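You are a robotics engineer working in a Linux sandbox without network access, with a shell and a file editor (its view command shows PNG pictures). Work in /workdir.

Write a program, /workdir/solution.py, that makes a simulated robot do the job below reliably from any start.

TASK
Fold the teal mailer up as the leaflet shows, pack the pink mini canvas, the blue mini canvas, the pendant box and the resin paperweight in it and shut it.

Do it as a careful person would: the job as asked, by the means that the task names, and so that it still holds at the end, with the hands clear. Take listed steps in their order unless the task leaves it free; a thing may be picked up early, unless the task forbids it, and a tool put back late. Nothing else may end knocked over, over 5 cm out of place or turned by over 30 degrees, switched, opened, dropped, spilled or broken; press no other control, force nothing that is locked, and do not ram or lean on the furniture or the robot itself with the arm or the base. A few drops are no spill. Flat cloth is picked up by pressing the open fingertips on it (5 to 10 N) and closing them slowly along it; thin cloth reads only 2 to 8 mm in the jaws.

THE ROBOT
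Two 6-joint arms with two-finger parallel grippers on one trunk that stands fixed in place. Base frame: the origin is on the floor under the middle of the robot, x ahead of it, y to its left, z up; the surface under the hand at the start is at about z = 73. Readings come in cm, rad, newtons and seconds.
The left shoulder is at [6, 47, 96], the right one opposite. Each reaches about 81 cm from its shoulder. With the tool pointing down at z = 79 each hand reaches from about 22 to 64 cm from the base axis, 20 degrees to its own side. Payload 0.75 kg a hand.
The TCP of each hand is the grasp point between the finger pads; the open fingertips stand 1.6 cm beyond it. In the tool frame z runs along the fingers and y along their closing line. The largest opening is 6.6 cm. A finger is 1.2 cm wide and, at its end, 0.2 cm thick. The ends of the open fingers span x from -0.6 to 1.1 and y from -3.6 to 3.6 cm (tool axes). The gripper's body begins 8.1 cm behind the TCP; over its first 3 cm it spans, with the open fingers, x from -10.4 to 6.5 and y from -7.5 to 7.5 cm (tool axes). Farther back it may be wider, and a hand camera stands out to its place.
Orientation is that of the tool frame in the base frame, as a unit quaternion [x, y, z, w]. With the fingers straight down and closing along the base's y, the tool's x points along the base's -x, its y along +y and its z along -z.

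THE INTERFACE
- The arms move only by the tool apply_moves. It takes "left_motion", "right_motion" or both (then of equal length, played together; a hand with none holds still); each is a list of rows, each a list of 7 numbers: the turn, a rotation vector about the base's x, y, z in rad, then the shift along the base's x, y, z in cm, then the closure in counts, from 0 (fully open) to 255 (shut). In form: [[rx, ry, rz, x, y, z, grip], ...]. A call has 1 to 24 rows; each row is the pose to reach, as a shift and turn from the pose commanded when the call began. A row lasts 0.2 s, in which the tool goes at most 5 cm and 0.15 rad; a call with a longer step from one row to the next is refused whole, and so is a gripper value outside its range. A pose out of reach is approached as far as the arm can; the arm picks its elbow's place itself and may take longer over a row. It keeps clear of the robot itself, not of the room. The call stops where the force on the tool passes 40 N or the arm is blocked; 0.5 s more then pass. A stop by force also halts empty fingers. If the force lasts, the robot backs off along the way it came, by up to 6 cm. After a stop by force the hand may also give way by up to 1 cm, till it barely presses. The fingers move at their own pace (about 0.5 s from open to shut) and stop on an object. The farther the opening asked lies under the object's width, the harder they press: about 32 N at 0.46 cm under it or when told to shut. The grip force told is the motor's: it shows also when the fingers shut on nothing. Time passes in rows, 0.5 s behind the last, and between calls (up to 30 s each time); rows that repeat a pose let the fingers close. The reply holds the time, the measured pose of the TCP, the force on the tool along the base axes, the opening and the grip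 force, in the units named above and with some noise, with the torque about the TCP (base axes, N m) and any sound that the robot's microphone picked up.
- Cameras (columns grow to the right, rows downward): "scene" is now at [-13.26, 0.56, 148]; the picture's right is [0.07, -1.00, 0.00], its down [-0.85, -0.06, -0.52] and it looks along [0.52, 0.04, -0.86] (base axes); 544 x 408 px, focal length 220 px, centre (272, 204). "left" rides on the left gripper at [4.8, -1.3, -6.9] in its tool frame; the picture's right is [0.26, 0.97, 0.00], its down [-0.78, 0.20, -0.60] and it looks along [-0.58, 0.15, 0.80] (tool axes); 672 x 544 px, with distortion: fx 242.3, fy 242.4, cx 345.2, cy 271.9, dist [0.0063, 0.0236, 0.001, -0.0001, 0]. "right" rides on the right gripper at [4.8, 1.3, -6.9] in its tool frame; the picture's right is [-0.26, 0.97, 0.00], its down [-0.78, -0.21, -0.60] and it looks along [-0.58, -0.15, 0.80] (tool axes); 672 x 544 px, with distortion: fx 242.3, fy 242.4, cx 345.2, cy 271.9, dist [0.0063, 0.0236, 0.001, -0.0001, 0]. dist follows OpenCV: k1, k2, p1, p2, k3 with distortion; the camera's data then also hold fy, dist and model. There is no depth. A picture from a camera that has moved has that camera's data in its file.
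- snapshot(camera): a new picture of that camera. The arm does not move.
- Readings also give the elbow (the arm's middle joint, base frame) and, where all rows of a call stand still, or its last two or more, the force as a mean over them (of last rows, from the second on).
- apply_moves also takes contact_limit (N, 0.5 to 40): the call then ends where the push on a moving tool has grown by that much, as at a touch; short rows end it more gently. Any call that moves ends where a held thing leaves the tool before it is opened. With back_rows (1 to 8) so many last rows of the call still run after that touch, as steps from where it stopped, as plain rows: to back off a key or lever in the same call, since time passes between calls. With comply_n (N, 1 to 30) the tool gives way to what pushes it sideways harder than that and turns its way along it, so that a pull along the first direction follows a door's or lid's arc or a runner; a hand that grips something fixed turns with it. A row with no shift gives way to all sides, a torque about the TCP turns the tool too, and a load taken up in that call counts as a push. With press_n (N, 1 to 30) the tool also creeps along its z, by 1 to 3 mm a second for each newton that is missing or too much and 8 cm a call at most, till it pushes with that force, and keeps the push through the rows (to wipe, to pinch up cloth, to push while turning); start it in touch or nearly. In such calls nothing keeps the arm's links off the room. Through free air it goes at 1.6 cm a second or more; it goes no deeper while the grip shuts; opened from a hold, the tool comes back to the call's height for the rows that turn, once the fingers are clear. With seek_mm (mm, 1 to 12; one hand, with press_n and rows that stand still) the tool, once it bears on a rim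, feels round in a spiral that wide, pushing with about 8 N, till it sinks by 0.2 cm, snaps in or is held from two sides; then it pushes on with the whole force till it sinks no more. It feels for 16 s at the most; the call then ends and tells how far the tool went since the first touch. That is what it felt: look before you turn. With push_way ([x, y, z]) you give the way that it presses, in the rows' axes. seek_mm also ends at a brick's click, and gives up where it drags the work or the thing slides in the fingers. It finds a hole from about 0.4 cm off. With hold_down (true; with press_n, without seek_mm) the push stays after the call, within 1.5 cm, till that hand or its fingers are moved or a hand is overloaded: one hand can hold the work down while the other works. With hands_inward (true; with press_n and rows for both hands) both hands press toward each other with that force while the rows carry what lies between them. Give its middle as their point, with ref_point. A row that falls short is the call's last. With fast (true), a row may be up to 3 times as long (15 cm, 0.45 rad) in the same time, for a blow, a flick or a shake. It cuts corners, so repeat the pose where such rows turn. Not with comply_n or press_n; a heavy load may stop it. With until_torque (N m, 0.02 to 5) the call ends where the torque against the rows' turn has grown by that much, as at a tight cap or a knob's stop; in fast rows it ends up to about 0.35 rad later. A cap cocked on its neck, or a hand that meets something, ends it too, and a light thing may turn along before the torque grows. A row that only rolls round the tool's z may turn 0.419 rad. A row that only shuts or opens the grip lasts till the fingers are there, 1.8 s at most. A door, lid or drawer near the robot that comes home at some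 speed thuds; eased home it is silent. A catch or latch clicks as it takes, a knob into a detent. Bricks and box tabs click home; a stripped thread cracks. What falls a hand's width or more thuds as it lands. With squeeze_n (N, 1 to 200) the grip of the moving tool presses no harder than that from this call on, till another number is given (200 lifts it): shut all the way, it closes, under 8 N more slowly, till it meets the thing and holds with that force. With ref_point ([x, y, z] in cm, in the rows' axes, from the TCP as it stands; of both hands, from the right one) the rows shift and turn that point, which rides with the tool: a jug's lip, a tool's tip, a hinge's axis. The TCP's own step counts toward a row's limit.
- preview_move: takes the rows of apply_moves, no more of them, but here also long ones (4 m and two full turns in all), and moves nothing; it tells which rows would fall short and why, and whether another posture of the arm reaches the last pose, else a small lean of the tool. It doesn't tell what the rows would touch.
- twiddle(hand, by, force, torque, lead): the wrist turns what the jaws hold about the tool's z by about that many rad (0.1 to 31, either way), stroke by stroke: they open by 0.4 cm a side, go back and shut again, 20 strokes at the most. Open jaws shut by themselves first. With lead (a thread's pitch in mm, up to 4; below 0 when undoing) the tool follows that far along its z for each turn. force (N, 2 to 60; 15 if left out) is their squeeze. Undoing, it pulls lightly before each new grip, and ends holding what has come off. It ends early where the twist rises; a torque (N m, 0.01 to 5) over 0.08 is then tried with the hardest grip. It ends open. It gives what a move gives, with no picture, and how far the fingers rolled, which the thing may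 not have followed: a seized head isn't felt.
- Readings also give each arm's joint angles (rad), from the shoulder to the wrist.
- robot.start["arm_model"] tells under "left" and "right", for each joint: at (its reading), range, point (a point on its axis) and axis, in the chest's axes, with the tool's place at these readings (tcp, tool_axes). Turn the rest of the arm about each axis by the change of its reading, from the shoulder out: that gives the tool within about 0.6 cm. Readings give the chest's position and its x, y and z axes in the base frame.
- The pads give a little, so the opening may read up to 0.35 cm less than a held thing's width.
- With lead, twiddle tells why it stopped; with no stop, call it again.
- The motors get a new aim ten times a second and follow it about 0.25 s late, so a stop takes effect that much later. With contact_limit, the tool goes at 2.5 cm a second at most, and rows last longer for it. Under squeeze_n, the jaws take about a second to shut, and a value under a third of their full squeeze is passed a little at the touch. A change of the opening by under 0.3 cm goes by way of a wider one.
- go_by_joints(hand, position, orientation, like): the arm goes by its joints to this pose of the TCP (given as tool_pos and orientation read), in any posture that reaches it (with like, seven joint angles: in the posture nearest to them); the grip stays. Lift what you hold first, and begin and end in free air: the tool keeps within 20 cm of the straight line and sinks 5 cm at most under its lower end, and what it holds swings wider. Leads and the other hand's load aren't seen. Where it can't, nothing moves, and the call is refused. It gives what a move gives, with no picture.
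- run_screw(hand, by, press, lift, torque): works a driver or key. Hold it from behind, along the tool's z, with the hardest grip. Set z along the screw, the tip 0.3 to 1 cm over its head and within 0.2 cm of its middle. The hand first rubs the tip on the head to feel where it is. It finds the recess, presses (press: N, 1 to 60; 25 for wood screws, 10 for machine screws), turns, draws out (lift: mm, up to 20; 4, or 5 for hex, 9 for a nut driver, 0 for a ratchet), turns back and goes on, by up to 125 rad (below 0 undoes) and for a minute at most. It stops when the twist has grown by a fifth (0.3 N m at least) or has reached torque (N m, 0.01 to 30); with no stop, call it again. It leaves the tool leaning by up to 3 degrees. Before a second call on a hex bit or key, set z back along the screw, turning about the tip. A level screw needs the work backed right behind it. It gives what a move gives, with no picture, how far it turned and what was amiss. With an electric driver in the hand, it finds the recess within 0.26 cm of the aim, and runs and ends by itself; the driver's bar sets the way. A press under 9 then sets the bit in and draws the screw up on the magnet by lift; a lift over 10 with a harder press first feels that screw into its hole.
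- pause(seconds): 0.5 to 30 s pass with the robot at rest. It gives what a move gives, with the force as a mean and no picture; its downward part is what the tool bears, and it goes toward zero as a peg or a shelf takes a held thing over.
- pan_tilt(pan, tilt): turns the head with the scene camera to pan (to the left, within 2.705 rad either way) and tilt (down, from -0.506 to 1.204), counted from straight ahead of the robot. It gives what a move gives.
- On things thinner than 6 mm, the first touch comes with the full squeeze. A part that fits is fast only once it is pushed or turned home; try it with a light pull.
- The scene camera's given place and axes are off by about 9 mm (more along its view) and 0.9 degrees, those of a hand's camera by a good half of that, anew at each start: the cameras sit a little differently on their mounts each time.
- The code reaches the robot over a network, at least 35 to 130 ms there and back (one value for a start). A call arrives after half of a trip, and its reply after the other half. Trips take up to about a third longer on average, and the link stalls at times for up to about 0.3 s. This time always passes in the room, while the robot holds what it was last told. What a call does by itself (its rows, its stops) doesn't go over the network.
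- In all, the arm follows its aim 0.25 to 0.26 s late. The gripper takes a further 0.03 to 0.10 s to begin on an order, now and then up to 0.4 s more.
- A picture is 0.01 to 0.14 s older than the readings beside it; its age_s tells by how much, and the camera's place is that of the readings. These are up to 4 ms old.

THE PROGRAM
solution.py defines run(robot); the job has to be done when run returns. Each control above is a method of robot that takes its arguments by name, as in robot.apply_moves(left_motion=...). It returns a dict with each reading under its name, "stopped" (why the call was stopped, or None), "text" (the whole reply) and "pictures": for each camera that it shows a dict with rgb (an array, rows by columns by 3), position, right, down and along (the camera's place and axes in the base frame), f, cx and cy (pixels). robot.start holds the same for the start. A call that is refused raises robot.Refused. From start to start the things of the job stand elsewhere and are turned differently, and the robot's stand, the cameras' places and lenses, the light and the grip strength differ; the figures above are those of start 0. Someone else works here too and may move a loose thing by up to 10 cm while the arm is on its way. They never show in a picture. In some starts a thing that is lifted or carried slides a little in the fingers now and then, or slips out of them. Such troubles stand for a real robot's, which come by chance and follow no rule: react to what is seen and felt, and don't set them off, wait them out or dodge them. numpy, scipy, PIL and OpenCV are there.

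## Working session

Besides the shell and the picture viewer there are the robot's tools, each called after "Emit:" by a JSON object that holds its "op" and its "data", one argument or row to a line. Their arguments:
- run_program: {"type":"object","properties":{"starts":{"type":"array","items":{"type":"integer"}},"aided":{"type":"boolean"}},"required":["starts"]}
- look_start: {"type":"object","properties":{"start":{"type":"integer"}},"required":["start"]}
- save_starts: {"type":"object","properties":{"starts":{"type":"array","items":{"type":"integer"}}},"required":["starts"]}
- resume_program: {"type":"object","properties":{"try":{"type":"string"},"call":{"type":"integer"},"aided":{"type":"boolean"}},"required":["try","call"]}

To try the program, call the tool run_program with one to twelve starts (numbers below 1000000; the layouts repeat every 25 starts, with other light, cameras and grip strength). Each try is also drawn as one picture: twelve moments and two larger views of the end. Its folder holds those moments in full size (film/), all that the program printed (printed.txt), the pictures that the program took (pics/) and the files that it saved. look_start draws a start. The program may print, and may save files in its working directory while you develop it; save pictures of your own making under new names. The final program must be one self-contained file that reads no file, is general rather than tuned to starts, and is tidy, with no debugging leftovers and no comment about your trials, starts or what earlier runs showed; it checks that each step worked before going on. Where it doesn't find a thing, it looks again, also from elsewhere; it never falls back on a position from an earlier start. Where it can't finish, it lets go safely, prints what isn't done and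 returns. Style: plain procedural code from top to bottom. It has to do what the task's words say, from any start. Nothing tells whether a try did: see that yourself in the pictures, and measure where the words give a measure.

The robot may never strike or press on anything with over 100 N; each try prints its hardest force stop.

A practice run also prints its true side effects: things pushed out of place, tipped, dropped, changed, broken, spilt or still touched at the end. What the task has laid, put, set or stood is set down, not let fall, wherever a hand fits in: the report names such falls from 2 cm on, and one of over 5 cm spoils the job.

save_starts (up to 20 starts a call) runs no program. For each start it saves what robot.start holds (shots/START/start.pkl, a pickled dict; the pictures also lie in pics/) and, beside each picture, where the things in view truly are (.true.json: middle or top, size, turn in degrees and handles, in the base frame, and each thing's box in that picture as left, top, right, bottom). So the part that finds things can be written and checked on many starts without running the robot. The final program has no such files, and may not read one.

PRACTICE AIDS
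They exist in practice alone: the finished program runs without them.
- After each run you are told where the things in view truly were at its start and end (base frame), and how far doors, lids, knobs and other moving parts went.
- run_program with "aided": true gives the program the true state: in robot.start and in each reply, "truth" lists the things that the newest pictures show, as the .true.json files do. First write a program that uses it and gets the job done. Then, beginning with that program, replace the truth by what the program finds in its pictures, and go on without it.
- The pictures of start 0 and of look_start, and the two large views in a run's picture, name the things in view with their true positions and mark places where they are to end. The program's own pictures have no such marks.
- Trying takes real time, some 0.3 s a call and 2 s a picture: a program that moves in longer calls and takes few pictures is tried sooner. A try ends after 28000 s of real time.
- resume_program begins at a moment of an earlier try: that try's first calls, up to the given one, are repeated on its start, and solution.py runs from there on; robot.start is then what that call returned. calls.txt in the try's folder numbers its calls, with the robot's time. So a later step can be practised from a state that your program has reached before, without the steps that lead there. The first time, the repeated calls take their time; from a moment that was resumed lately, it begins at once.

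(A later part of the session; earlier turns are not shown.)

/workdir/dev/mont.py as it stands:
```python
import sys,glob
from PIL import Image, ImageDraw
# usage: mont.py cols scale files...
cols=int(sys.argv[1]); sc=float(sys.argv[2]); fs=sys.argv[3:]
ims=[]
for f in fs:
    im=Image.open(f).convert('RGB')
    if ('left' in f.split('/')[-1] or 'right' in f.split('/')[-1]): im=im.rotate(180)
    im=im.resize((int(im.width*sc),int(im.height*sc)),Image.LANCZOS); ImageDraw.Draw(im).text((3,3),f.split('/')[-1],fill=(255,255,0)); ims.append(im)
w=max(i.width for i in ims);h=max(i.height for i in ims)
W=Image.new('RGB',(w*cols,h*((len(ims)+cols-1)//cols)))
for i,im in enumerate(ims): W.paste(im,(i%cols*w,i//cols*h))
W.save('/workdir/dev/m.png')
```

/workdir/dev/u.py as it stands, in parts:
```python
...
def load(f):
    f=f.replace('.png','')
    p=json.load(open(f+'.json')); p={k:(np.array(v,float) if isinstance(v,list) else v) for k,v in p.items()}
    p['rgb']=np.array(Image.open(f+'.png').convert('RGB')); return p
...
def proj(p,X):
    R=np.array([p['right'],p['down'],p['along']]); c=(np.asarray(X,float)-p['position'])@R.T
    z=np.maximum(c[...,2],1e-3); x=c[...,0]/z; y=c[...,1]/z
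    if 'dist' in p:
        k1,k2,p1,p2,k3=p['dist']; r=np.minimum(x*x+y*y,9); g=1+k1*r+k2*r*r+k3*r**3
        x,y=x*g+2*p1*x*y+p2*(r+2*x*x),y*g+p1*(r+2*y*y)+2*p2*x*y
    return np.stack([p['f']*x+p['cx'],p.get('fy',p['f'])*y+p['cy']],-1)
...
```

View /workdir/dev/m.png

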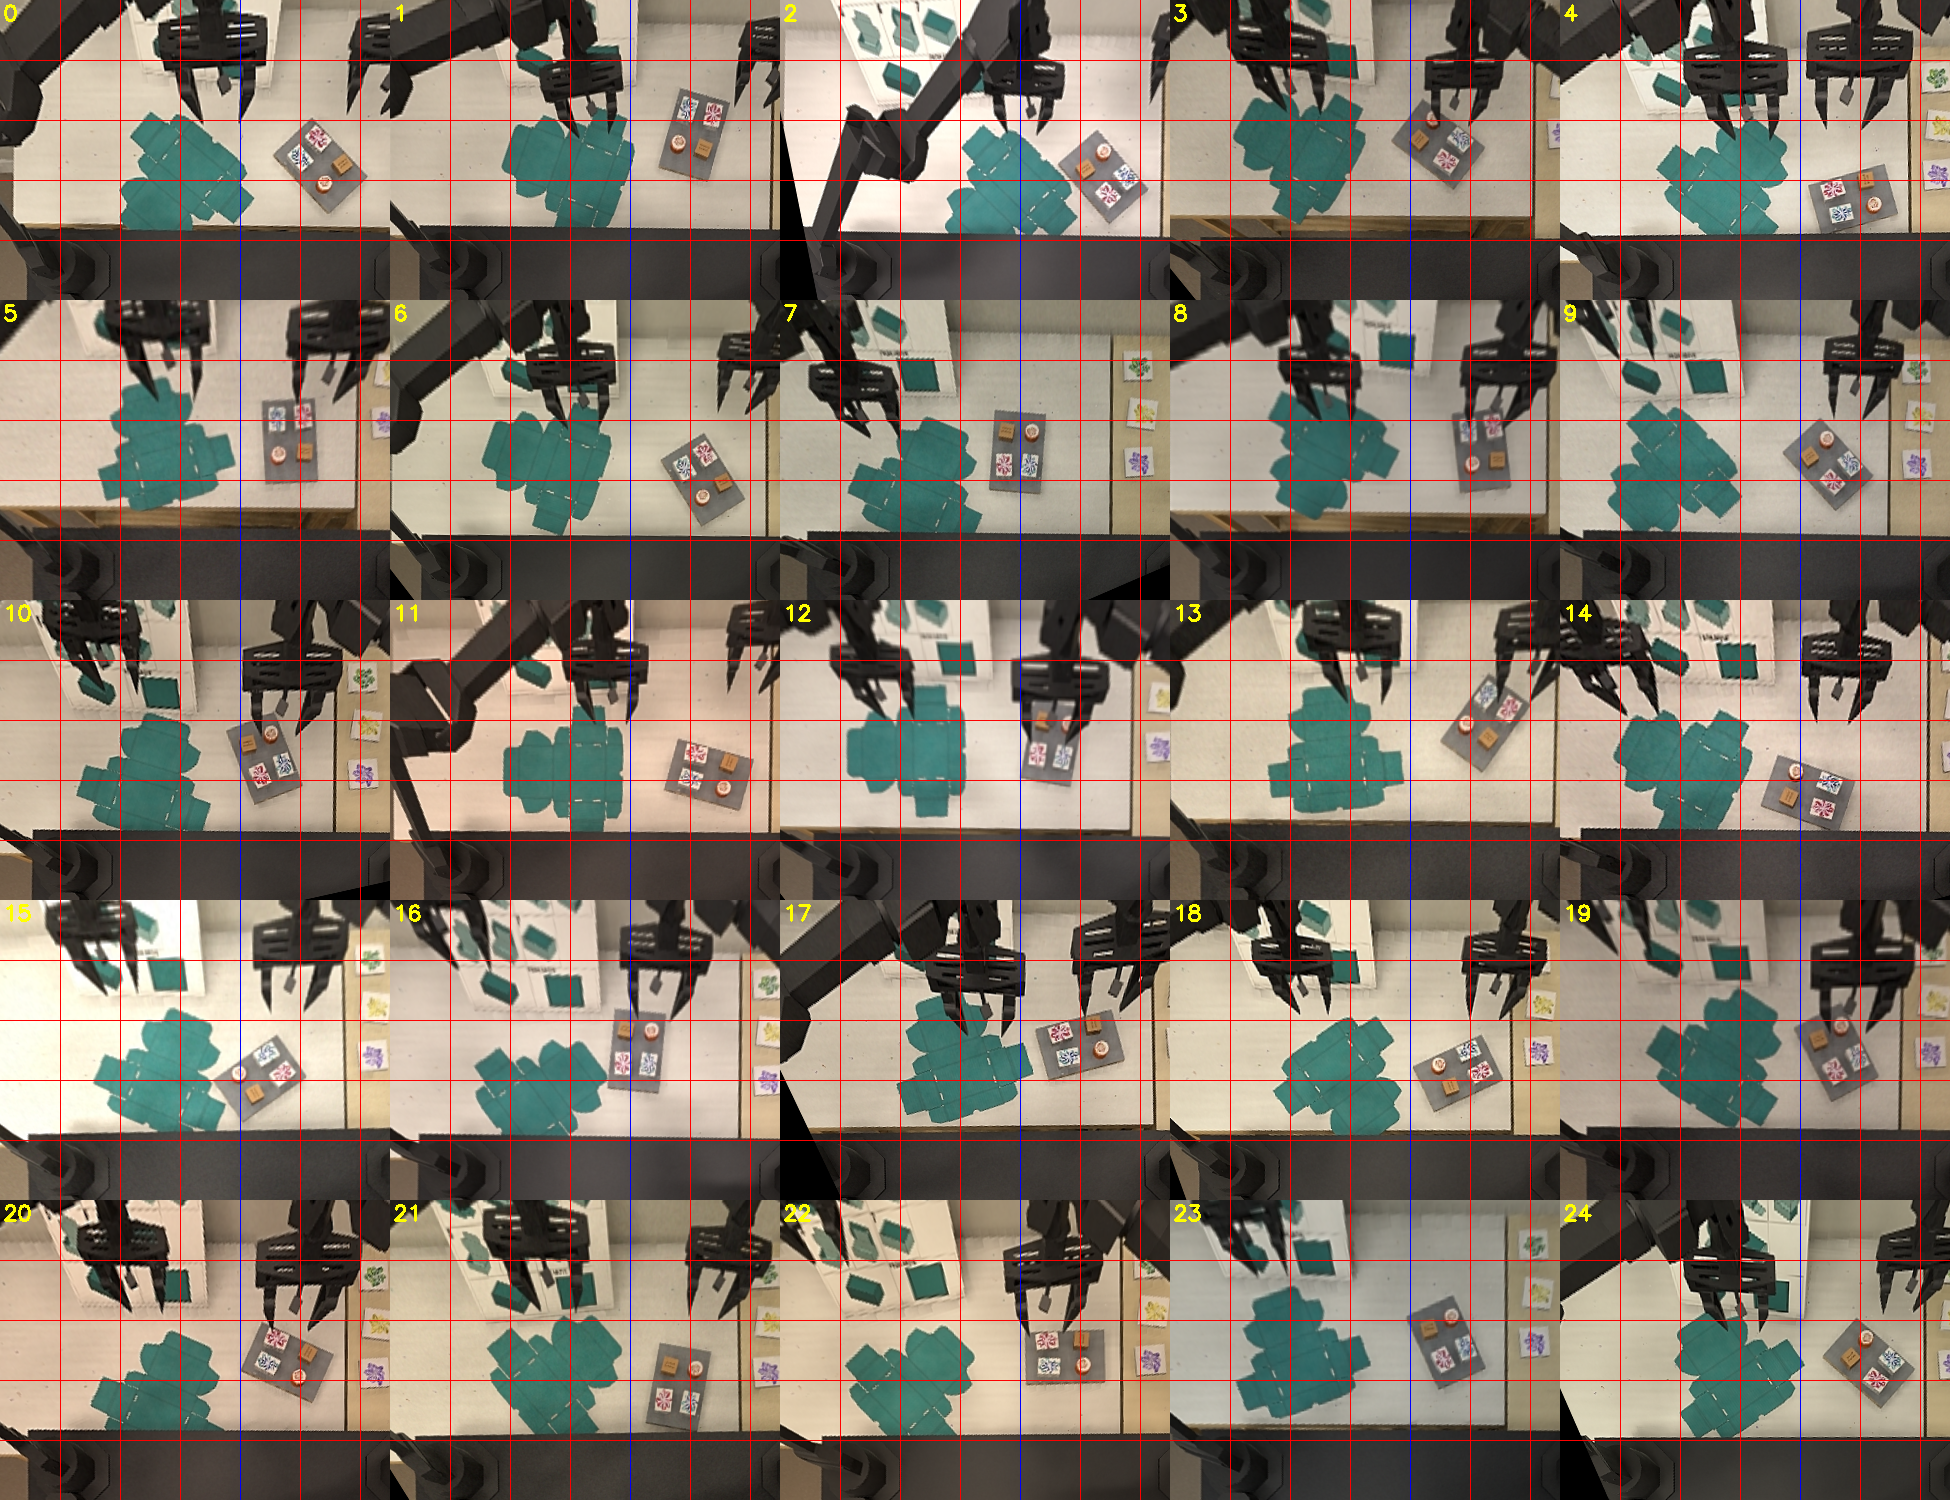

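```bash
cd /workdir/dev; cat > r1.py <<'E'
from u import *
def rectm(p,c,yaw,res=22,z=73.28):
    xs=np.arange(-24,24,1/res); ys=np.arange(30,-14,-1/res)
    X,Y=np.meshgrid(xs,ys); a=np.radians(yaw)
    P=np.stack([c[0]+X*np.cos(a)-Y*np.sin(a),c[1]+X*np.sin(a)+Y*np.cos(a),0*X+z],-1)
    uv=proj(p,P).astype(np.float32); im=cv2.remap(p['rgb'],uv[...,0],uv[...,1],cv2.INTER_CUBIC)
    for x in range(-20,25,5): cv2.line(im,(int((x+24)*res),0),(int((x+24)*res),15),(255,0,0))
    return im
a=rectm(load('../runs/003_start16/pics/011_left'),[30.8,34.1],-142)
b=rectm(load('../shots/23/pics/000_left'),[41.3,35.7],-69)
Image.fromarray(np.hstack([a,b])).save('m.png')
E
python3 r1.py
```

```text
(no output)
```

View /workdir/dev/m.png

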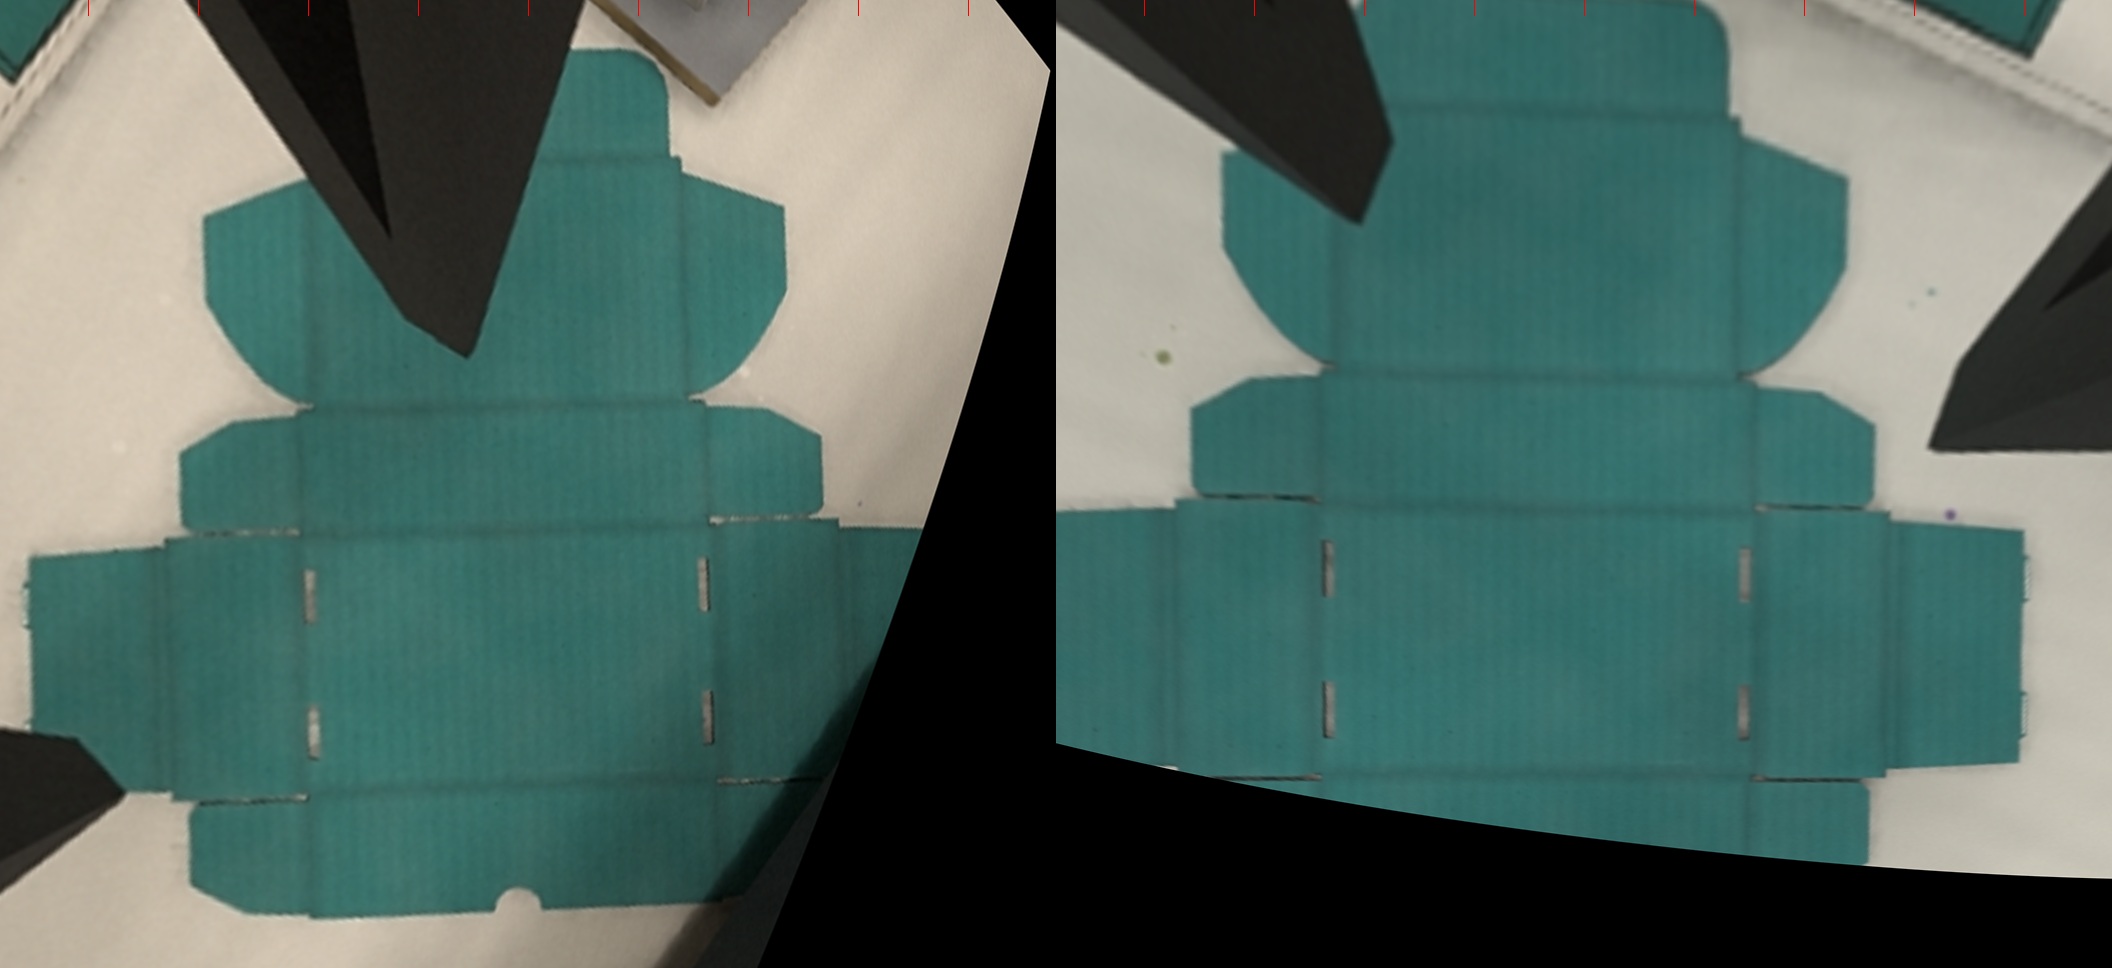

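```bash
cd /workdir/dev; cat > r2.py <<'E'
from u import *
im=np.array(Image.open('m.png'))[:,:1056]
src=np.array([(299,537),(711,522),(307,797),(718,779),(313,407),(689,399),(680,157),(166,540),(838,519),(173,800)],float)
dst=np.array([(-9.5,5.9),(9.5,5.9),(-9.5,-5.9),(9.5,-5.9),(-8.67,11.7),(8.67,11.7),(8.67,23.15),(-15.64,5.9),(15.64,5.9),(-15.64,-5.9)])
H,_=cv2.findHomography(src,dst); f=lambda q: cv2.perspectiveTransform(np.array([q],float),H)[0]
print(f(src)-dst)
pts={'tuck':[(669,156),(668,100),(662,75),(648,58),(622,49)],'wingR':[(681,171),(784,206),(787,289),(760,342),(735,374),(712,390),(690,397)],'wingL':[(203,215),(206,300),(235,350),(262,382),(290,400)],
'bearR':[(706,405),(768,408),(821,436),(823,508),(816,516)],'bearL':[(297,415),(233,422),(179,453),(182,524),(190,532)],'fearL':[(197,805),(189,814),(191,884),(245,913),(309,914),(309,919)],
'inner':[(165,546),(30,557),(150,790)],'tab':[(29,582),(23,586),(24,626),(30,629)],'notch':[(495,911),(518,888),(541,909)],'slot':[(305,571),(316,571),(306,623),(316,623),(699,558),(709,558),(700,611),(709,611),(309,706),(320,759),(703,690),(713,744)]}
for k,v in pts.items(): print(k,f(v).round(2).tolist())
E
python3 r2.py
```

```text
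[[-0.07 -0.05]
 [ 0.06  0.06]
 [-0.02 -0.07]
 [-0.03 -0.03]
 [-0.09  0.08]
 [ 0.05  0.02]
 [ 0.03 -0.07]
 [ 0.05 -0.  ]
 [-0.05  0.02]
 [ 0.07  0.04]]
tuck [[8.18, 23.13], [8.22, 25.77], [7.98, 26.96], [7.34, 27.77], [6.12, 28.2]]
wingR [[8.72, 22.42], [13.57, 20.69], [13.57, 16.77], [12.19, 14.31], [10.94, 12.83], [9.83, 12.11], [8.78, 11.81]]
wingL [[-13.55, 20.72], [-13.51, 16.81], [-12.25, 14.48], [-11.06, 12.99], [-9.81, 12.13]]
bearR [[9.52, 11.42], [12.45, 11.2], [14.93, 9.83], [14.9, 6.46], [14.55, 6.09]]
bearL [[-9.51, 11.43], [-12.43, 11.19], [-14.91, 9.84], [-14.85, 6.6], [-14.5, 6.23]]
fearL [[-14.49, -6.13], [-14.86, -6.52], [-14.85, -9.66], [-12.46, -11.07], [-9.57, -11.25], [-9.58, -11.47]]
inner [[-15.65, 5.63], [-21.7, 5.32], [-16.58, -5.36]]
tab [[-21.77, 4.19], [-22.04, 4.02], [-22.04, 2.22], [-21.77, 2.07]]
notch [[-1.09, -11.51], [-0.0, -10.51], [1.03, -11.51]]
slot [[-9.33, 4.29], [-8.83, 4.27], [-9.35, 1.92], [-8.9, 1.9], [8.94, 4.31], [9.41, 4.29], [8.9, 1.85], [9.32, 1.84], [-9.32, -1.86], [-8.88, -4.28], [8.91, -1.8], [9.29, -4.31]]
```

```bash
cd /workdir/dev; cat > x0.py <<'E'
import numpy as np, pickle, time
from scipy.spatial.transform import Rotation as Rot, Slerp
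np.set_printoptions(precision=2,suppress=True,linewidth=200)
S={}
HANDS=('left','right')
def unit(v): v=np.array(v,float); return v/np.linalg.norm(v)
def frame(z,y):
    z=unit(z); y=np.array(y,float); y=unit(y-z*(y@z)); return np.c_[np.cross(y,z),y,z]
def rot(axis,deg): return Rot.from_rotvec(unit(axis)*np.radians(deg)).as_matrix()
def meas(h):
    r=S['r']; return np.array(r[h+'_tool_pos']),Rot.from_quat(r[h+'_orientation']).as_matrix()
def init(robot):
    S['robot']=robot; S['r']=robot.start; S['cmd']={h:list(meas(h))+[0] for h in HANDS}; S['truth']={}
    note(robot.start)
def note(r):
    if 'left_tool_pos' in r: S['r']=r
    for e in r.get('truth',[]): S['truth'][e['name']]=e
    return r
def snap(c):
    r=note(S['robot'].snapshot(camera=c)); return r['pictures'][c]
def rows_of(h,way,step,turn):
    p,R,g=S['cmd'][h]; out=[]
    for w in way:
        p1,R1=np.array(w[0],float),w[1]; g1=w[2] if len(w)>2 and w[2] is not None else g
        v=Rot.from_matrix(R1@R.T).as_rotvec(); n=int(max(np.linalg.norm(p1-p)/step,np.linalg.norm(v)/turn))+1
        for i in range(1,n+1): out.append((p+(p1-p)*i/n,Rot.from_rotvec(v*i/n).as_matrix()@R,g1))
        p,R,g=p1,R1,g1
    return out
def go(step=3.0,turn=0.12,left=None,right=None,**kw):
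    ways={h:rows_of(h,w,step,turn) for h,w in (('left',left),('right',right)) if w}
    n=max(len(w) for w in ways.values())
    for h in ways: ways[h]+=[ways[h][-1]]*(n-len(ways[h]))
    for i in range(0,n,24):
        a={}
        for h,w in ways.items():
            p0,R0,_=S['cmd'][h]
            a[h+'_motion']=[[*map(float,Rot.from_matrix(R@R0.T).as_rotvec()),*map(float,p-p0),int(g)] for p,R,g in w[i:i+24]]
            S['cmd'][h]=list(w[i:i+24][-1])
        r=note(S['robot'].apply_moves(**a,**kw))
        if r['stopped']: print('STOP',r['stopped']); break
    return r
def extra(r):
    return [l for l in r['text'].split('\n') if not any(l.startswith(k) for k in ('t:','left_','right_','chest','head','left joints','right joints'))]
def angs():
    T={e['name']:e for e in S['r'].get('truth',[])}
    m=T.get('teal mailer'); s='' if m is None else f"{m['centre']} y{m['yaw']:.0f} t{m['tilt']} "
    return s+' '.join(''.join(w[0] for w in n.split()[2:])+f"={e['now']:.0f}" for n,e in sorted(T.items()) if 'now' in e and abs(e['now'])>=0.5)
def show(tag,h):
    p,R=meas(h); c=S['cmd'][h]; r=S['r']
    print(f"{tag} {h[0]} p{p} err{p-c[0]} r{np.degrees(Rot.from_matrix(R@c[1].T).as_rotvec()).round(1)} F{np.array(r[h+'_ft_force'])} w{r[h+'_grip_width']}/{r[h+'_grip_force']} | {angs()}",*extra(r))
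def mframe():
    m=S['truth']['teal mailer']; c=np.array(m['centre']); c[2]=73.0; return c,rot([0,0,1],m['yaw'])
def tip(p,R,g=None,y=0.0): return (np.array(p,float)-R@[0.25,y,1.6],R,g)
E
cat > e1.py <<'E'
def run(robot):
    init(robot); c,M=mframe(); W=lambda x,y,z: c+M@[x,y,z]
    RL=M@frame([0,-np.sin(.6),-np.cos(.6)],[1,0,0])
    RR=M@frame([0,np.sin(.9),-np.cos(.9)],[0,1,0])
    go(left=[tip(W(0,12,16),RL,0)],right=[tip(W(-4,-15,10),RR,255)]); show('above','left'); show('above','right')
    snap('left'); snap('right'); snap('scene')
    go(left=[tip(W(0,4,2),RL)]); show('low','left')
    for z in np.arange(1.2,-1.1,-0.3):
        go(left=[tip(W(0,4,z),RL)]); show(f'z{z:.1f}','left')
    go(right=[tip(W(-4,-13.5,2),RR)]); show('low','right')
    for z in np.arange(1.2,-0.7,-0.3):
        go(right=[tip(W(-4,-13.5,z),RR)]); show(f'z{z:.1f}','right')
    snap('left'); snap('right'); snap('scene')
    for y in np.arange(-13,-10.4,0.5):
        go(right=[tip(W(-4,y,-0.4),RR)]); show(f'y{y:.1f}','right')
    snap('left'); snap('right'); snap('scene')
    for a in range(0,91,10):
        b=np.radians(a); go(right=[tip(W(-4,-5.9-4.5*np.cos(b),4.5*np.sin(b)),RR)],step=0.5); show(f'a{a}','right')
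    snap('left'); snap('right'); snap('scene')
    go(right=[tip(W(-4,-14,5),RR)],step=1); show('rel','right')
    note(robot.pause(seconds=5)); show('rel','right')
    snap('left'); snap('scene')
E
cat x0.py e1.py > ../solution.py
```

```text
(no output)
```

Emit:
{"op": "run_program", "data": {
  "starts": [11],
  "aided": true
}}

```text
start 11: the program ran to its end; ended at 41 s after 50 calls; force stops 1, the hardest at 40 N; side effects: mailer is still touched; picture: runs/004_start11/film.png
truly, at the start (base frame, cm): teal mailer middle [41.8, 14.4, 73.1], turned -1.0 degrees; pink mini canvas middle [46.4, -20.9, 74.9], turned 169.0 degrees; teal mailer inside top [41.8, 14.8, 73.3], turned -1.0 degrees; blue mini canvas middle [38.4, -19.3, 74.9], turned 162.0 degrees; pendant box middle [43.6, -31.5, 75.0], turned 159.0 degrees; resin paperweight middle [35.5, -29.9, 75.0], turned 165.0 degrees; order board middle [41.0, -25.7, 73.5], turned 165.0 degrees; teal mailer left front ear middle [29.6, 5.9, 73.1], turned to -0.0 degrees (shut 90.0, open 0.0); teal mailer front wall middle [41.7, 5.6, 73.1], turned to 0.0 degrees (shut 90.0, open 0.0); teal mailer left outer wall middle [29.1, 14.5, 73.1], turned to -0.0 degrees (shut 90.0, open 0.0); teal mailer left wall top middle [25.9, 14.6, 73.1], turned to 0.0 degrees (shut 90.0, open 0.0); teal mailer left inner wall middle [22.7, 14.6, 73.1], turned to 0.0 degrees (shut 90.0, open 0.0); teal mailer right front ear middle [53.8, 5.6, 73.1], turned to -0.0 degrees (shut 90.0, open 0.0); teal mailer left back ear middle [29.8, 23.2, 73.1], turned to 0.0 degrees (shut 90.0, open 0.0); teal mailer back wall middle [41.9, 23.2, 73.1], turned to -0.0 degrees (shut 90.0, open 0.0); teal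 mailer right outer wall middle [54.6, 14.3, 73.1], turned to -0.0 degrees (shut 90.0, open 0.0)
truly, at the end (base frame, cm): teal mailer middle [42.0, 14.2, 73.1], turned -1.0 degrees; pink mini canvas middle [46.4, -20.9, 74.9], turned 169.0 degrees; teal mailer inside top [42.0, 14.6, 73.3], turned -1.0 degrees; blue mini canvas middle [38.4, -19.2, 74.9], turned 162.0 degrees; pendant box middle [43.5, -31.5, 75.0], turned 159.0 degrees; resin paperweight middle [35.5, -29.9, 75.0], turned 165.0 degrees; teal mailer back wall middle [42.1, 23.0, 73.2], turned to 0.0 degrees (shut 90.0, open 0.0); teal mailer front wall middle [41.9, 5.4, 73.1], turned to -0.0 degrees (shut 90.0, open 0.0); teal mailer left front ear middle [29.8, 5.7, 73.2], turned to 0.0 degrees (shut 90.0, open 0.0); teal mailer lid middle [42.2, 31.7, 73.2], turned to -0.0 degrees (shut 90.0, open 0.0); teal mailer left back ear middle [30.0, 23.0, 73.2], turned to 0.0 degrees (shut 90.0, open 0.0); teal mailer right back ear middle [54.2, 22.7, 73.2], turned to 0.0 degrees (shut 90.0, open 0.0); teal mailer left outer wall middle [29.3, 14.4, 73.1], turned to 0.0 degrees (shut 90.0, open 0.0); teal mailer right outer wall middle [54.8, 14.1, 73.2], turned to 0.0 degrees (shut 90.0, open 0.0); teal mailer left lid wing middle [31.4, 31.9, 73.2], turned to -0.0 degrees (shut 90.0, open 0.0); teal mailer left wall top middle [26.1, 14.4, 73.2], turned to -0.0 degrees (shut 90.0, open 0.0)
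truly, parts that move: teal mailer left front ear turns from 90 (shut) to 0 (open) degrees: -0 at the start, -0 to -0 on the way, 0 at the end; teal mailer front wall turns from 90 (shut) to 0 (open) degrees: 0 at the start, 0 to 0 on the way, -0 at the end; teal mailer left outer wall turns from 90 (shut) to 0 (open) degrees: -0 at the start, -0 to -0 on the way, 0 at the end; teal mailer left wall top turns from 90 (shut) to 0 (open) degrees: 0 at the start, 0 to 0 on the way, -0 at the end; teal mailer left inner wall turns from 90 (shut) to 0 (open) degrees: 0 at the start, 0 to 0 on the way, 0 at the end; teal mailer right front ear turns from 90 (shut) to 0 (open) degrees: -0 at the start, -0 to -0 on the way, -0 at the end; teal mailer left back ear turns from 90 (shut) to 0 (open) degrees: 0 at the start, 0 to 0 on the way, 0 at the end; teal mailer back wall turns from 90 (shut) to 0 (open) degrees: -0 at the start, -0 to -0 on the way, 0 at the end
2 | [42.0, 14.2, 73.1] y-1 t0  stops so far: 1, the hardest at 40 N
y-11.5 r p[37.97  1.66 76.15] err[ 0.14 -0.05  2.56] r[ 1.4  0.  -2. ] F[ -9.5 -11.4   6.6] w0.0/0.0 | [42.0, 14.2, 73.1] y-1 t0  stops so far: 1, the hardest at 40 N
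y-11.0 r p[38.04  2.11 76.08] err[ 0.2  -0.1   2.49] r[ 1.4 -0.1 -2. ] F[ -8.3 -10.7   7.7] w0.0/0.2 | [42.0, 14.2, 73.1] y-1 t0  stops so far: 1, the hardest at 40 N
y-10.5 r p[38.08  2.52 76.05] err[ 0.23 -0.19  2.46] r[ 1.3  0.1 -2.1] F[ -9.5 -12.2   6.6] w0.0/0.0 | [42.0, 14.2, 73.1] y-1 t0  stops so far: 1, the hardest at 40 N
a0 r p[37.94  2.58 75.96] err[ 0.09 -0.23  1.97] r[ 1.1  0.3 -2.2] F[-7.9 -9.   5.1] w0.0/0.0 | [42.0, 14.2, 73.1] y-1 t0  stops so far: 1, the hardest at 40 N
a10 r p[37.82  2.49 75.8 ] err[-0.03 -0.39  1.02] r[ 0.4  0.9 -2.1] F[-1.7 -3.3 -3.1] w0.0/0.1 | [42.0, 14.2, 73.1] y-1 t0  stops so far: 1, the hardest at 40 N
a20 r p[37.6   2.47 75.67] err[-0.25 -0.62  0.14] r[-0.2  1.5 -2.1] F[-0.5 -1.5 -7. ] w0.0/0.0 | [42.0, 14.2, 73.1] y-1 t0  stops so far: 1, the hardest at 40 N
a30 r p[37.46  2.72 76.04] err[-0.4 -0.7 -0.2] r[-0.6  1.7 -2. ] F[-0.2 -2.7 -7.8] w0.0/0.1 | [42.0, 14.2, 73.1] y-1 t0  stops so far: 1, the hardest at 40 N
a40 r p[37.46  3.22 76.67] err[-0.41 -0.65 -0.22] r[-0.6  1.7 -2. ] F[-0.9 -1.9 -8.5] w0.0/0.0 | [42.0, 14.2, 73.1] y-1 t0  stops so far: 1, the hardest at 40 N
a50 r p[37.52  3.77 77.15] err[-0.36 -0.65 -0.29] r[-0.6  1.6 -2. ] F[-0.3 -3.  -7.3] w0.0/0.1 | [42.0, 14.2, 73.1] y-1 t0  stops so far: 1, the hardest at 40 N
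a60 r p[37.63  4.48 77.74] err[-0.26 -0.58 -0.15] r[-0.5  1.6 -2. ] F[-0.8 -2.6 -6.1] w0.0/0.1 | [42.0, 14.2, 73.1] y-1 t0  stops so far: 1, the hardest at 40 N
a70 r p[37.67  5.28 78.42] err[-0.23 -0.49  0.2 ] r[-0.2  1.3 -2. ] F[-2.4 -4.1 -4.5] w0.0/0.0 | [42.0, 14.2, 73.1] y-1 t0  stops so far: 1, the hardest at 40 N
a80 r p[37.79  6.16 79.22] err[-0.12 -0.37  0.79] r[ 0.3  1.  -1.9] F[-5.9 -7.9 -0.7] w0.0/0.1 | [42.0, 14.2, 73.1] y-1 t0  stops so far: 1, the hardest at 40 N
a90 r p[38.    7.1  80.23] err[ 0.07 -0.21  1.74] r[ 0.9  0.4 -2. ] F[ -8.7 -11.1   3.9] w0.0/0.0 | [42.0, 14.2, 73.1] y-1 t0  stops so far: 1, the hardest at 40 N
rel r p[37.7  -0.75 79.59] err[-0.08  0.04  0.6 ] r[ 0.   0.9 -2. ] F[ 9.7 10.8 -9.9] w0.0/0.0 | [42.0, 14.2, 73.1] y-1 t0  stops so far: 1, the hardest at 40 N
rel r p[37.68 -0.83 79.72] err[-0.1  -0.04  0.73] r[ 0.2  1.  -1.9] F[ 7.3  8.3 -8.6] w0.0/0.0 | [42.0, 14.2, 73.1] y-1 t0  stops so far: 1, the hardest at 40 N
```

```bash
cd /workdir; d=$(ls -d runs/* | tail -1); cat $d/printed.txt; python3 dev/mont.py 4 0.7 $(ls $d/pics/*.png | grep -v -e 000_ -e scene)
```

```text
above l p[41.94 27.12 91.43] err[-0.08  0.02  0.97] r[-0.5  0.7 -0.7] F[-3.7  0.1  1.8] w6.59/0.0 | [41.8, 14.4, 73.1] y-1 t0 
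above r p[37.72 -2.03 84.58] err[-0.05 -0.24  0.59] r[ 0.3 -0.4 -0.7] F[-0.2 -2.6  4.3] w0.0/26.1 | [41.8, 14.4, 73.1] y-1 t0 
low l p[41.4  19.47 77.36] err[-0.48  0.37  0.9 ] r[-0.3  1.7 -0.7] F[-9.8  5.8  6.4] w6.59/0.1 | [41.8, 14.4, 73.1] y-1 t0 
z1.2 l p[41.42 19.4  76.54] err[-0.46  0.3   0.88] r[-0.3  1.7 -0.7] F[-9.7  5.3  7.6] w6.59/0.0 | [41.8, 14.4, 73.1] y-1 t0 
z0.9 l p[41.49 19.34 76.27] err[-0.39  0.24  0.91] r[-0.4  1.6 -0.7] F[-6.3  4.5  6.2] w6.59/0.1 | [41.8, 14.4, 73.1] y-1 t0 
z0.6 l p[41.45 19.36 75.99] err[-0.43  0.26  0.93] r[-0.4  1.6 -0.7] F[-7.9  5.1  6.1] w6.59/0.2 | [41.8, 14.4, 73.1] y-1 t0 
z0.3 l p[41.43 19.35 75.64] err[-0.45  0.25  0.88] r[-0.3  1.7 -0.8] F[-8.2  5.4  7.4] w6.59/0.1 | [41.8, 14.4, 73.1] y-1 t0 
z-0.0 l p[41.37 19.36 75.35] err[-0.51  0.26  0.89] r[-0.3  1.6 -0.9] F[-9.1  3.7  6.9] w6.59/0.1 | [41.8, 14.4, 73.1] y-1 t0 
z-0.3 l p[41.39 19.36 75.1 ] err[-0.49  0.26  0.94] r[-0.3  1.7 -0.8] F[-7.8  4.7  7.1] w6.59/0.1 | [41.8, 14.4, 73.1] y-1 t0 
z-0.6 l p[41.44 19.3  74.95] err[-0.44  0.2   1.09] r[-0.5  1.5 -0.8] F[-9.8  5.9  8.8] w6.57/0.1 | [41.9, 14.4, 73.1] y-1 t0 
z-0.9 l p[41.51 19.27 74.88] err[-0.37  0.17  1.32] r[-0.8  1.2 -1.1] F[-8.5  5.6 12.4] w6.57/0.1 | [41.9, 14.3, 73.1] y-1 t0 
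low r p[37.33 -0.77 76.26] err[-0.46 -0.48  0.27] r[-0.2  0.  -0.6] F[ -8.3 -11.2   7. ] w0.0/25.9 | [41.9, 14.3, 73.1] y-1 t0 
z1.2 r p[37.44 -0.74 75.4 ] err[-0.35 -0.45  0.21] r[-0.2 -0.1 -0.8] F[-7.4 -9.7  7.5] w0.0/25.0 | [42.0, 14.3, 73.1] y-1 t0 
z0.9 r p[37.53 -0.64 75.3 ] err[-0.26 -0.35  0.41] r[-0.1 -0.3 -0.9] F[-8.4 -8.1  9.7] w0.0/25.4 | [42.0, 14.3, 73.1] y-1 t0 
z0.6 r p[37.62 -0.55 75.27] err[-0.17 -0.26  0.68] r[ 0.1 -0.5 -0.9] F[-9.5 -7.7 11.7] w0.0/26.0 | [42.0, 14.2, 73.1] y-1 t0 
z0.3 r p[37.68 -0.5  75.24] err[-0.11 -0.21  0.95] r[ 0.3 -0.6 -0.9] F[-11. -11.  16.] w0.0/26.0 | [42.0, 14.2, 73.1] y-1 t0 
z-0.0 r p[37.75 -0.42 75.26] err[-0.04 -0.13  1.27] r[ 0.5 -0.3 -1.5] F[-11.3 -12.7  20.4] w0.0/26.0 | [42.0, 14.2, 73.1] y-1 t0 
z-0.3 r p[37.83 -0.37 75.29] err[ 0.04 -0.08  1.6 ] r[ 0.8 -0.  -1.8] F[-13.8 -16.3  24.7] w0.0/26.0 | [42.0, 14.2, 73.1] y-1 t0 
STOP stopped in row 1 (right hand): the force on the tool passed its limit at 40 N (the readings are from after the stop); the commanded pose is now the measured one
z-0.6 r p[37.87 -0.25 75.31] err[0.08 0.04 1.92] r[ 1.1  0.5 -2.2] F[ 0.4 -0.2  0.8] w0.0/0.0 | [42.0, 14.2, 73.1] y-1 t0  stops so far: 1, the hardest at 40 N stopped in row 1 (right hand): the force on the tool passed its limit at 40 N (the readings are from after the stop); the commanded pose is now the measured one
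y-13.0 r p[37.83  0.03 75.4 ] err[ 0.03 -0.18  1.81] r[ 1.1  0.5 -2.1] F[-7.7 -9.4  2.2] w0.0/0.0 | [42.0, 14.2, 73.1] y-1 t0  stops so far: 1, the hardest at 40 N
y-12.5 r p[37.85  0.54 75.73] err[ 0.04 -0.17  2.14] r[ 1.2  0.3 -2. ] F[-8.6 -9.9  3.7] w0.0/0.1 | [42.0, 14.2, 73.1] y-1 t0  stops so far: 1, the hardest at 40 N
y-12.0 r p[37.95  1.08 76.09] err[ 0.13 -0.13  2.5 ] r[ 1.4  0.  -2. ] F[ -9.1 -10.6   6.6] w0.0/0.2 | [42.0, 14.2, 73.1] y-1 t0  stops so far: 1, the hardest at 40 N
y-11.5 r p[37.97  1.66 76.15] err[ 0.14 -0.05  2.56] r[ 1.4  0.  -2. ] F[ -9.5 -11.4   6.6] w0.0/0.0 | [42.0, 14.2, 73.1] y-1 t0  stops so far: 1, the hardest at 40 N
y-11.0 r p[38.04  2.11 76.08] err[ 0.2  -0.1   2.49] r[ 1.4 -0.1 -2. ] F[ -8.3 -10.7   7.7] w0.0/0.2 | [42.0, 14.2, 73.1] y-1 t0  stops so far: 1, the hardest at 40 N
y-10.5 r p[38.08  2.52 76.05] err[ 0.23 -0.19  2.46] r[ 1.3  0.1 -2.1] F[ -9.5 -12.2   6.6] w0.0/0.0 | [42.0, 14.2, 73.1] y-1 t0  stops so far: 1, the hardest at 40 N
a0 r p[37.94  2.58 75.96] err[ 0.09 -0.23  1.97] r[ 1.1  0.3 -2.2] F[-7.9 -9.   5.1] w0.0/0.0 | [42.0, 14.2, 73.1] y-1 t0  stops so far: 1, the hardest at 40 N
a10 r p[37.82  2.49 75.8 ] err[-0.03 -0.39  1.02] r[ 0.4  0.9 -2.1] F[-1.7 -3.3 -3.1] w0.0/0.1 | [42.0, 14.2, 73.1] y-1 t0  stops so far: 1, the hardest at 40 N
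a20 r p[37.6   2.47 75.67] err[-0.25 -0.62  0.14] r[-0.2  1.5 -2.1] F[-0.5 -1.5 -7. ] w0.0/0.0 | [42.0, 14.2, 73.1] y-1 t0  stops so far: 1, the hardest at 40 N
a30 r p[37.46  2.72 76.04] err[-0.4 -0.7 -0.2] r[-0.6  1.7 -2. ] F[-0.2 -2.7 -7.8] w0.0/0.1 | [42.0, 14.2, 73.1] y-1 t0  stops so far: 1, the hardest at 40 N
a40 r p[37.46  3.22 76.67] err[-0.41 -0.65 -0.22] r[-0.6  1.7 -2. ] F[-0.9 -1.9 -8.5] w0.0/0.0 | [42.0, 14.2, 73.1] y-1 t0  stops so far: 1, the hardest at 40 N
a50 r p[37.52  3.77 77.15] err[-0.36 -0.65 -0.29] r[-0.6  1.6 -2. ] F[-0.3 -3.  -7.3] w0.0/0.1 | [42.0, 14.2, 73.1] y-1 t0  stops so far: 1, the hardest at 40 N
a60 r p[37.63  4.48 77.74] err[-0.26 -0.58 -0.15] r[-0.5  1.6 -2. ] F[-0.8 -2.6 -6.1] w0.0/0.1 | [42.0, 14.2, 73.1] y-1 t0  stops so far: 1, the hardest at 40 N
a70 r p[37.67  5.28 78.42] err[-0.23 -0.49  0.2 ] r[-0.2  1.3 -2. ] F[-2.4 -4.1 -4.5] w0.0/0.0 | [42.0, 14.2, 73.1] y-1 t0  stops so far: 1, the hardest at 40 N
a80 r p[37.79  6.16 79.22] err[-0.12 -0.37  0.79] r[ 0.3  1.  -1.9] F[-5.9 -7.9 -0.7] w0.0/0.1 | [42.0, 14.2, 73.1] y-1 t0  stops so far: 1, the hardest at 40 N
a90 r p[38.    7.1  80.23] err[ 0.07 -0.21  1.74] r[ 0.9  0.4 -2. ] F[ -8.7 -11.1   3.9] w0.0/0.0 | [42.0, 14.2, 73.1] y-1 t0  stops so far: 1, the hardest at 40 N
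rel r p[37.7  -0.75 79.59] err[-0.08  0.04  0.6 ] r[ 0.   0.9 -2. ] F[ 9.7 10.8 -9.9] w0.0/0.0 | [42.0, 14.2, 73.1] y-1 t0  stops so far: 1, the hardest at 40 N
rel r p[37.68 -0.83 79.72] err[-0.1  -0.04  0.73] r[ 0.2  1.  -1.9] F[ 7.3  8.3 -8.6] w0.0/0.0 | [42.0, 14.2, 73.1] y-1 t0  stops so far: 1, the hardest at 40 N
```

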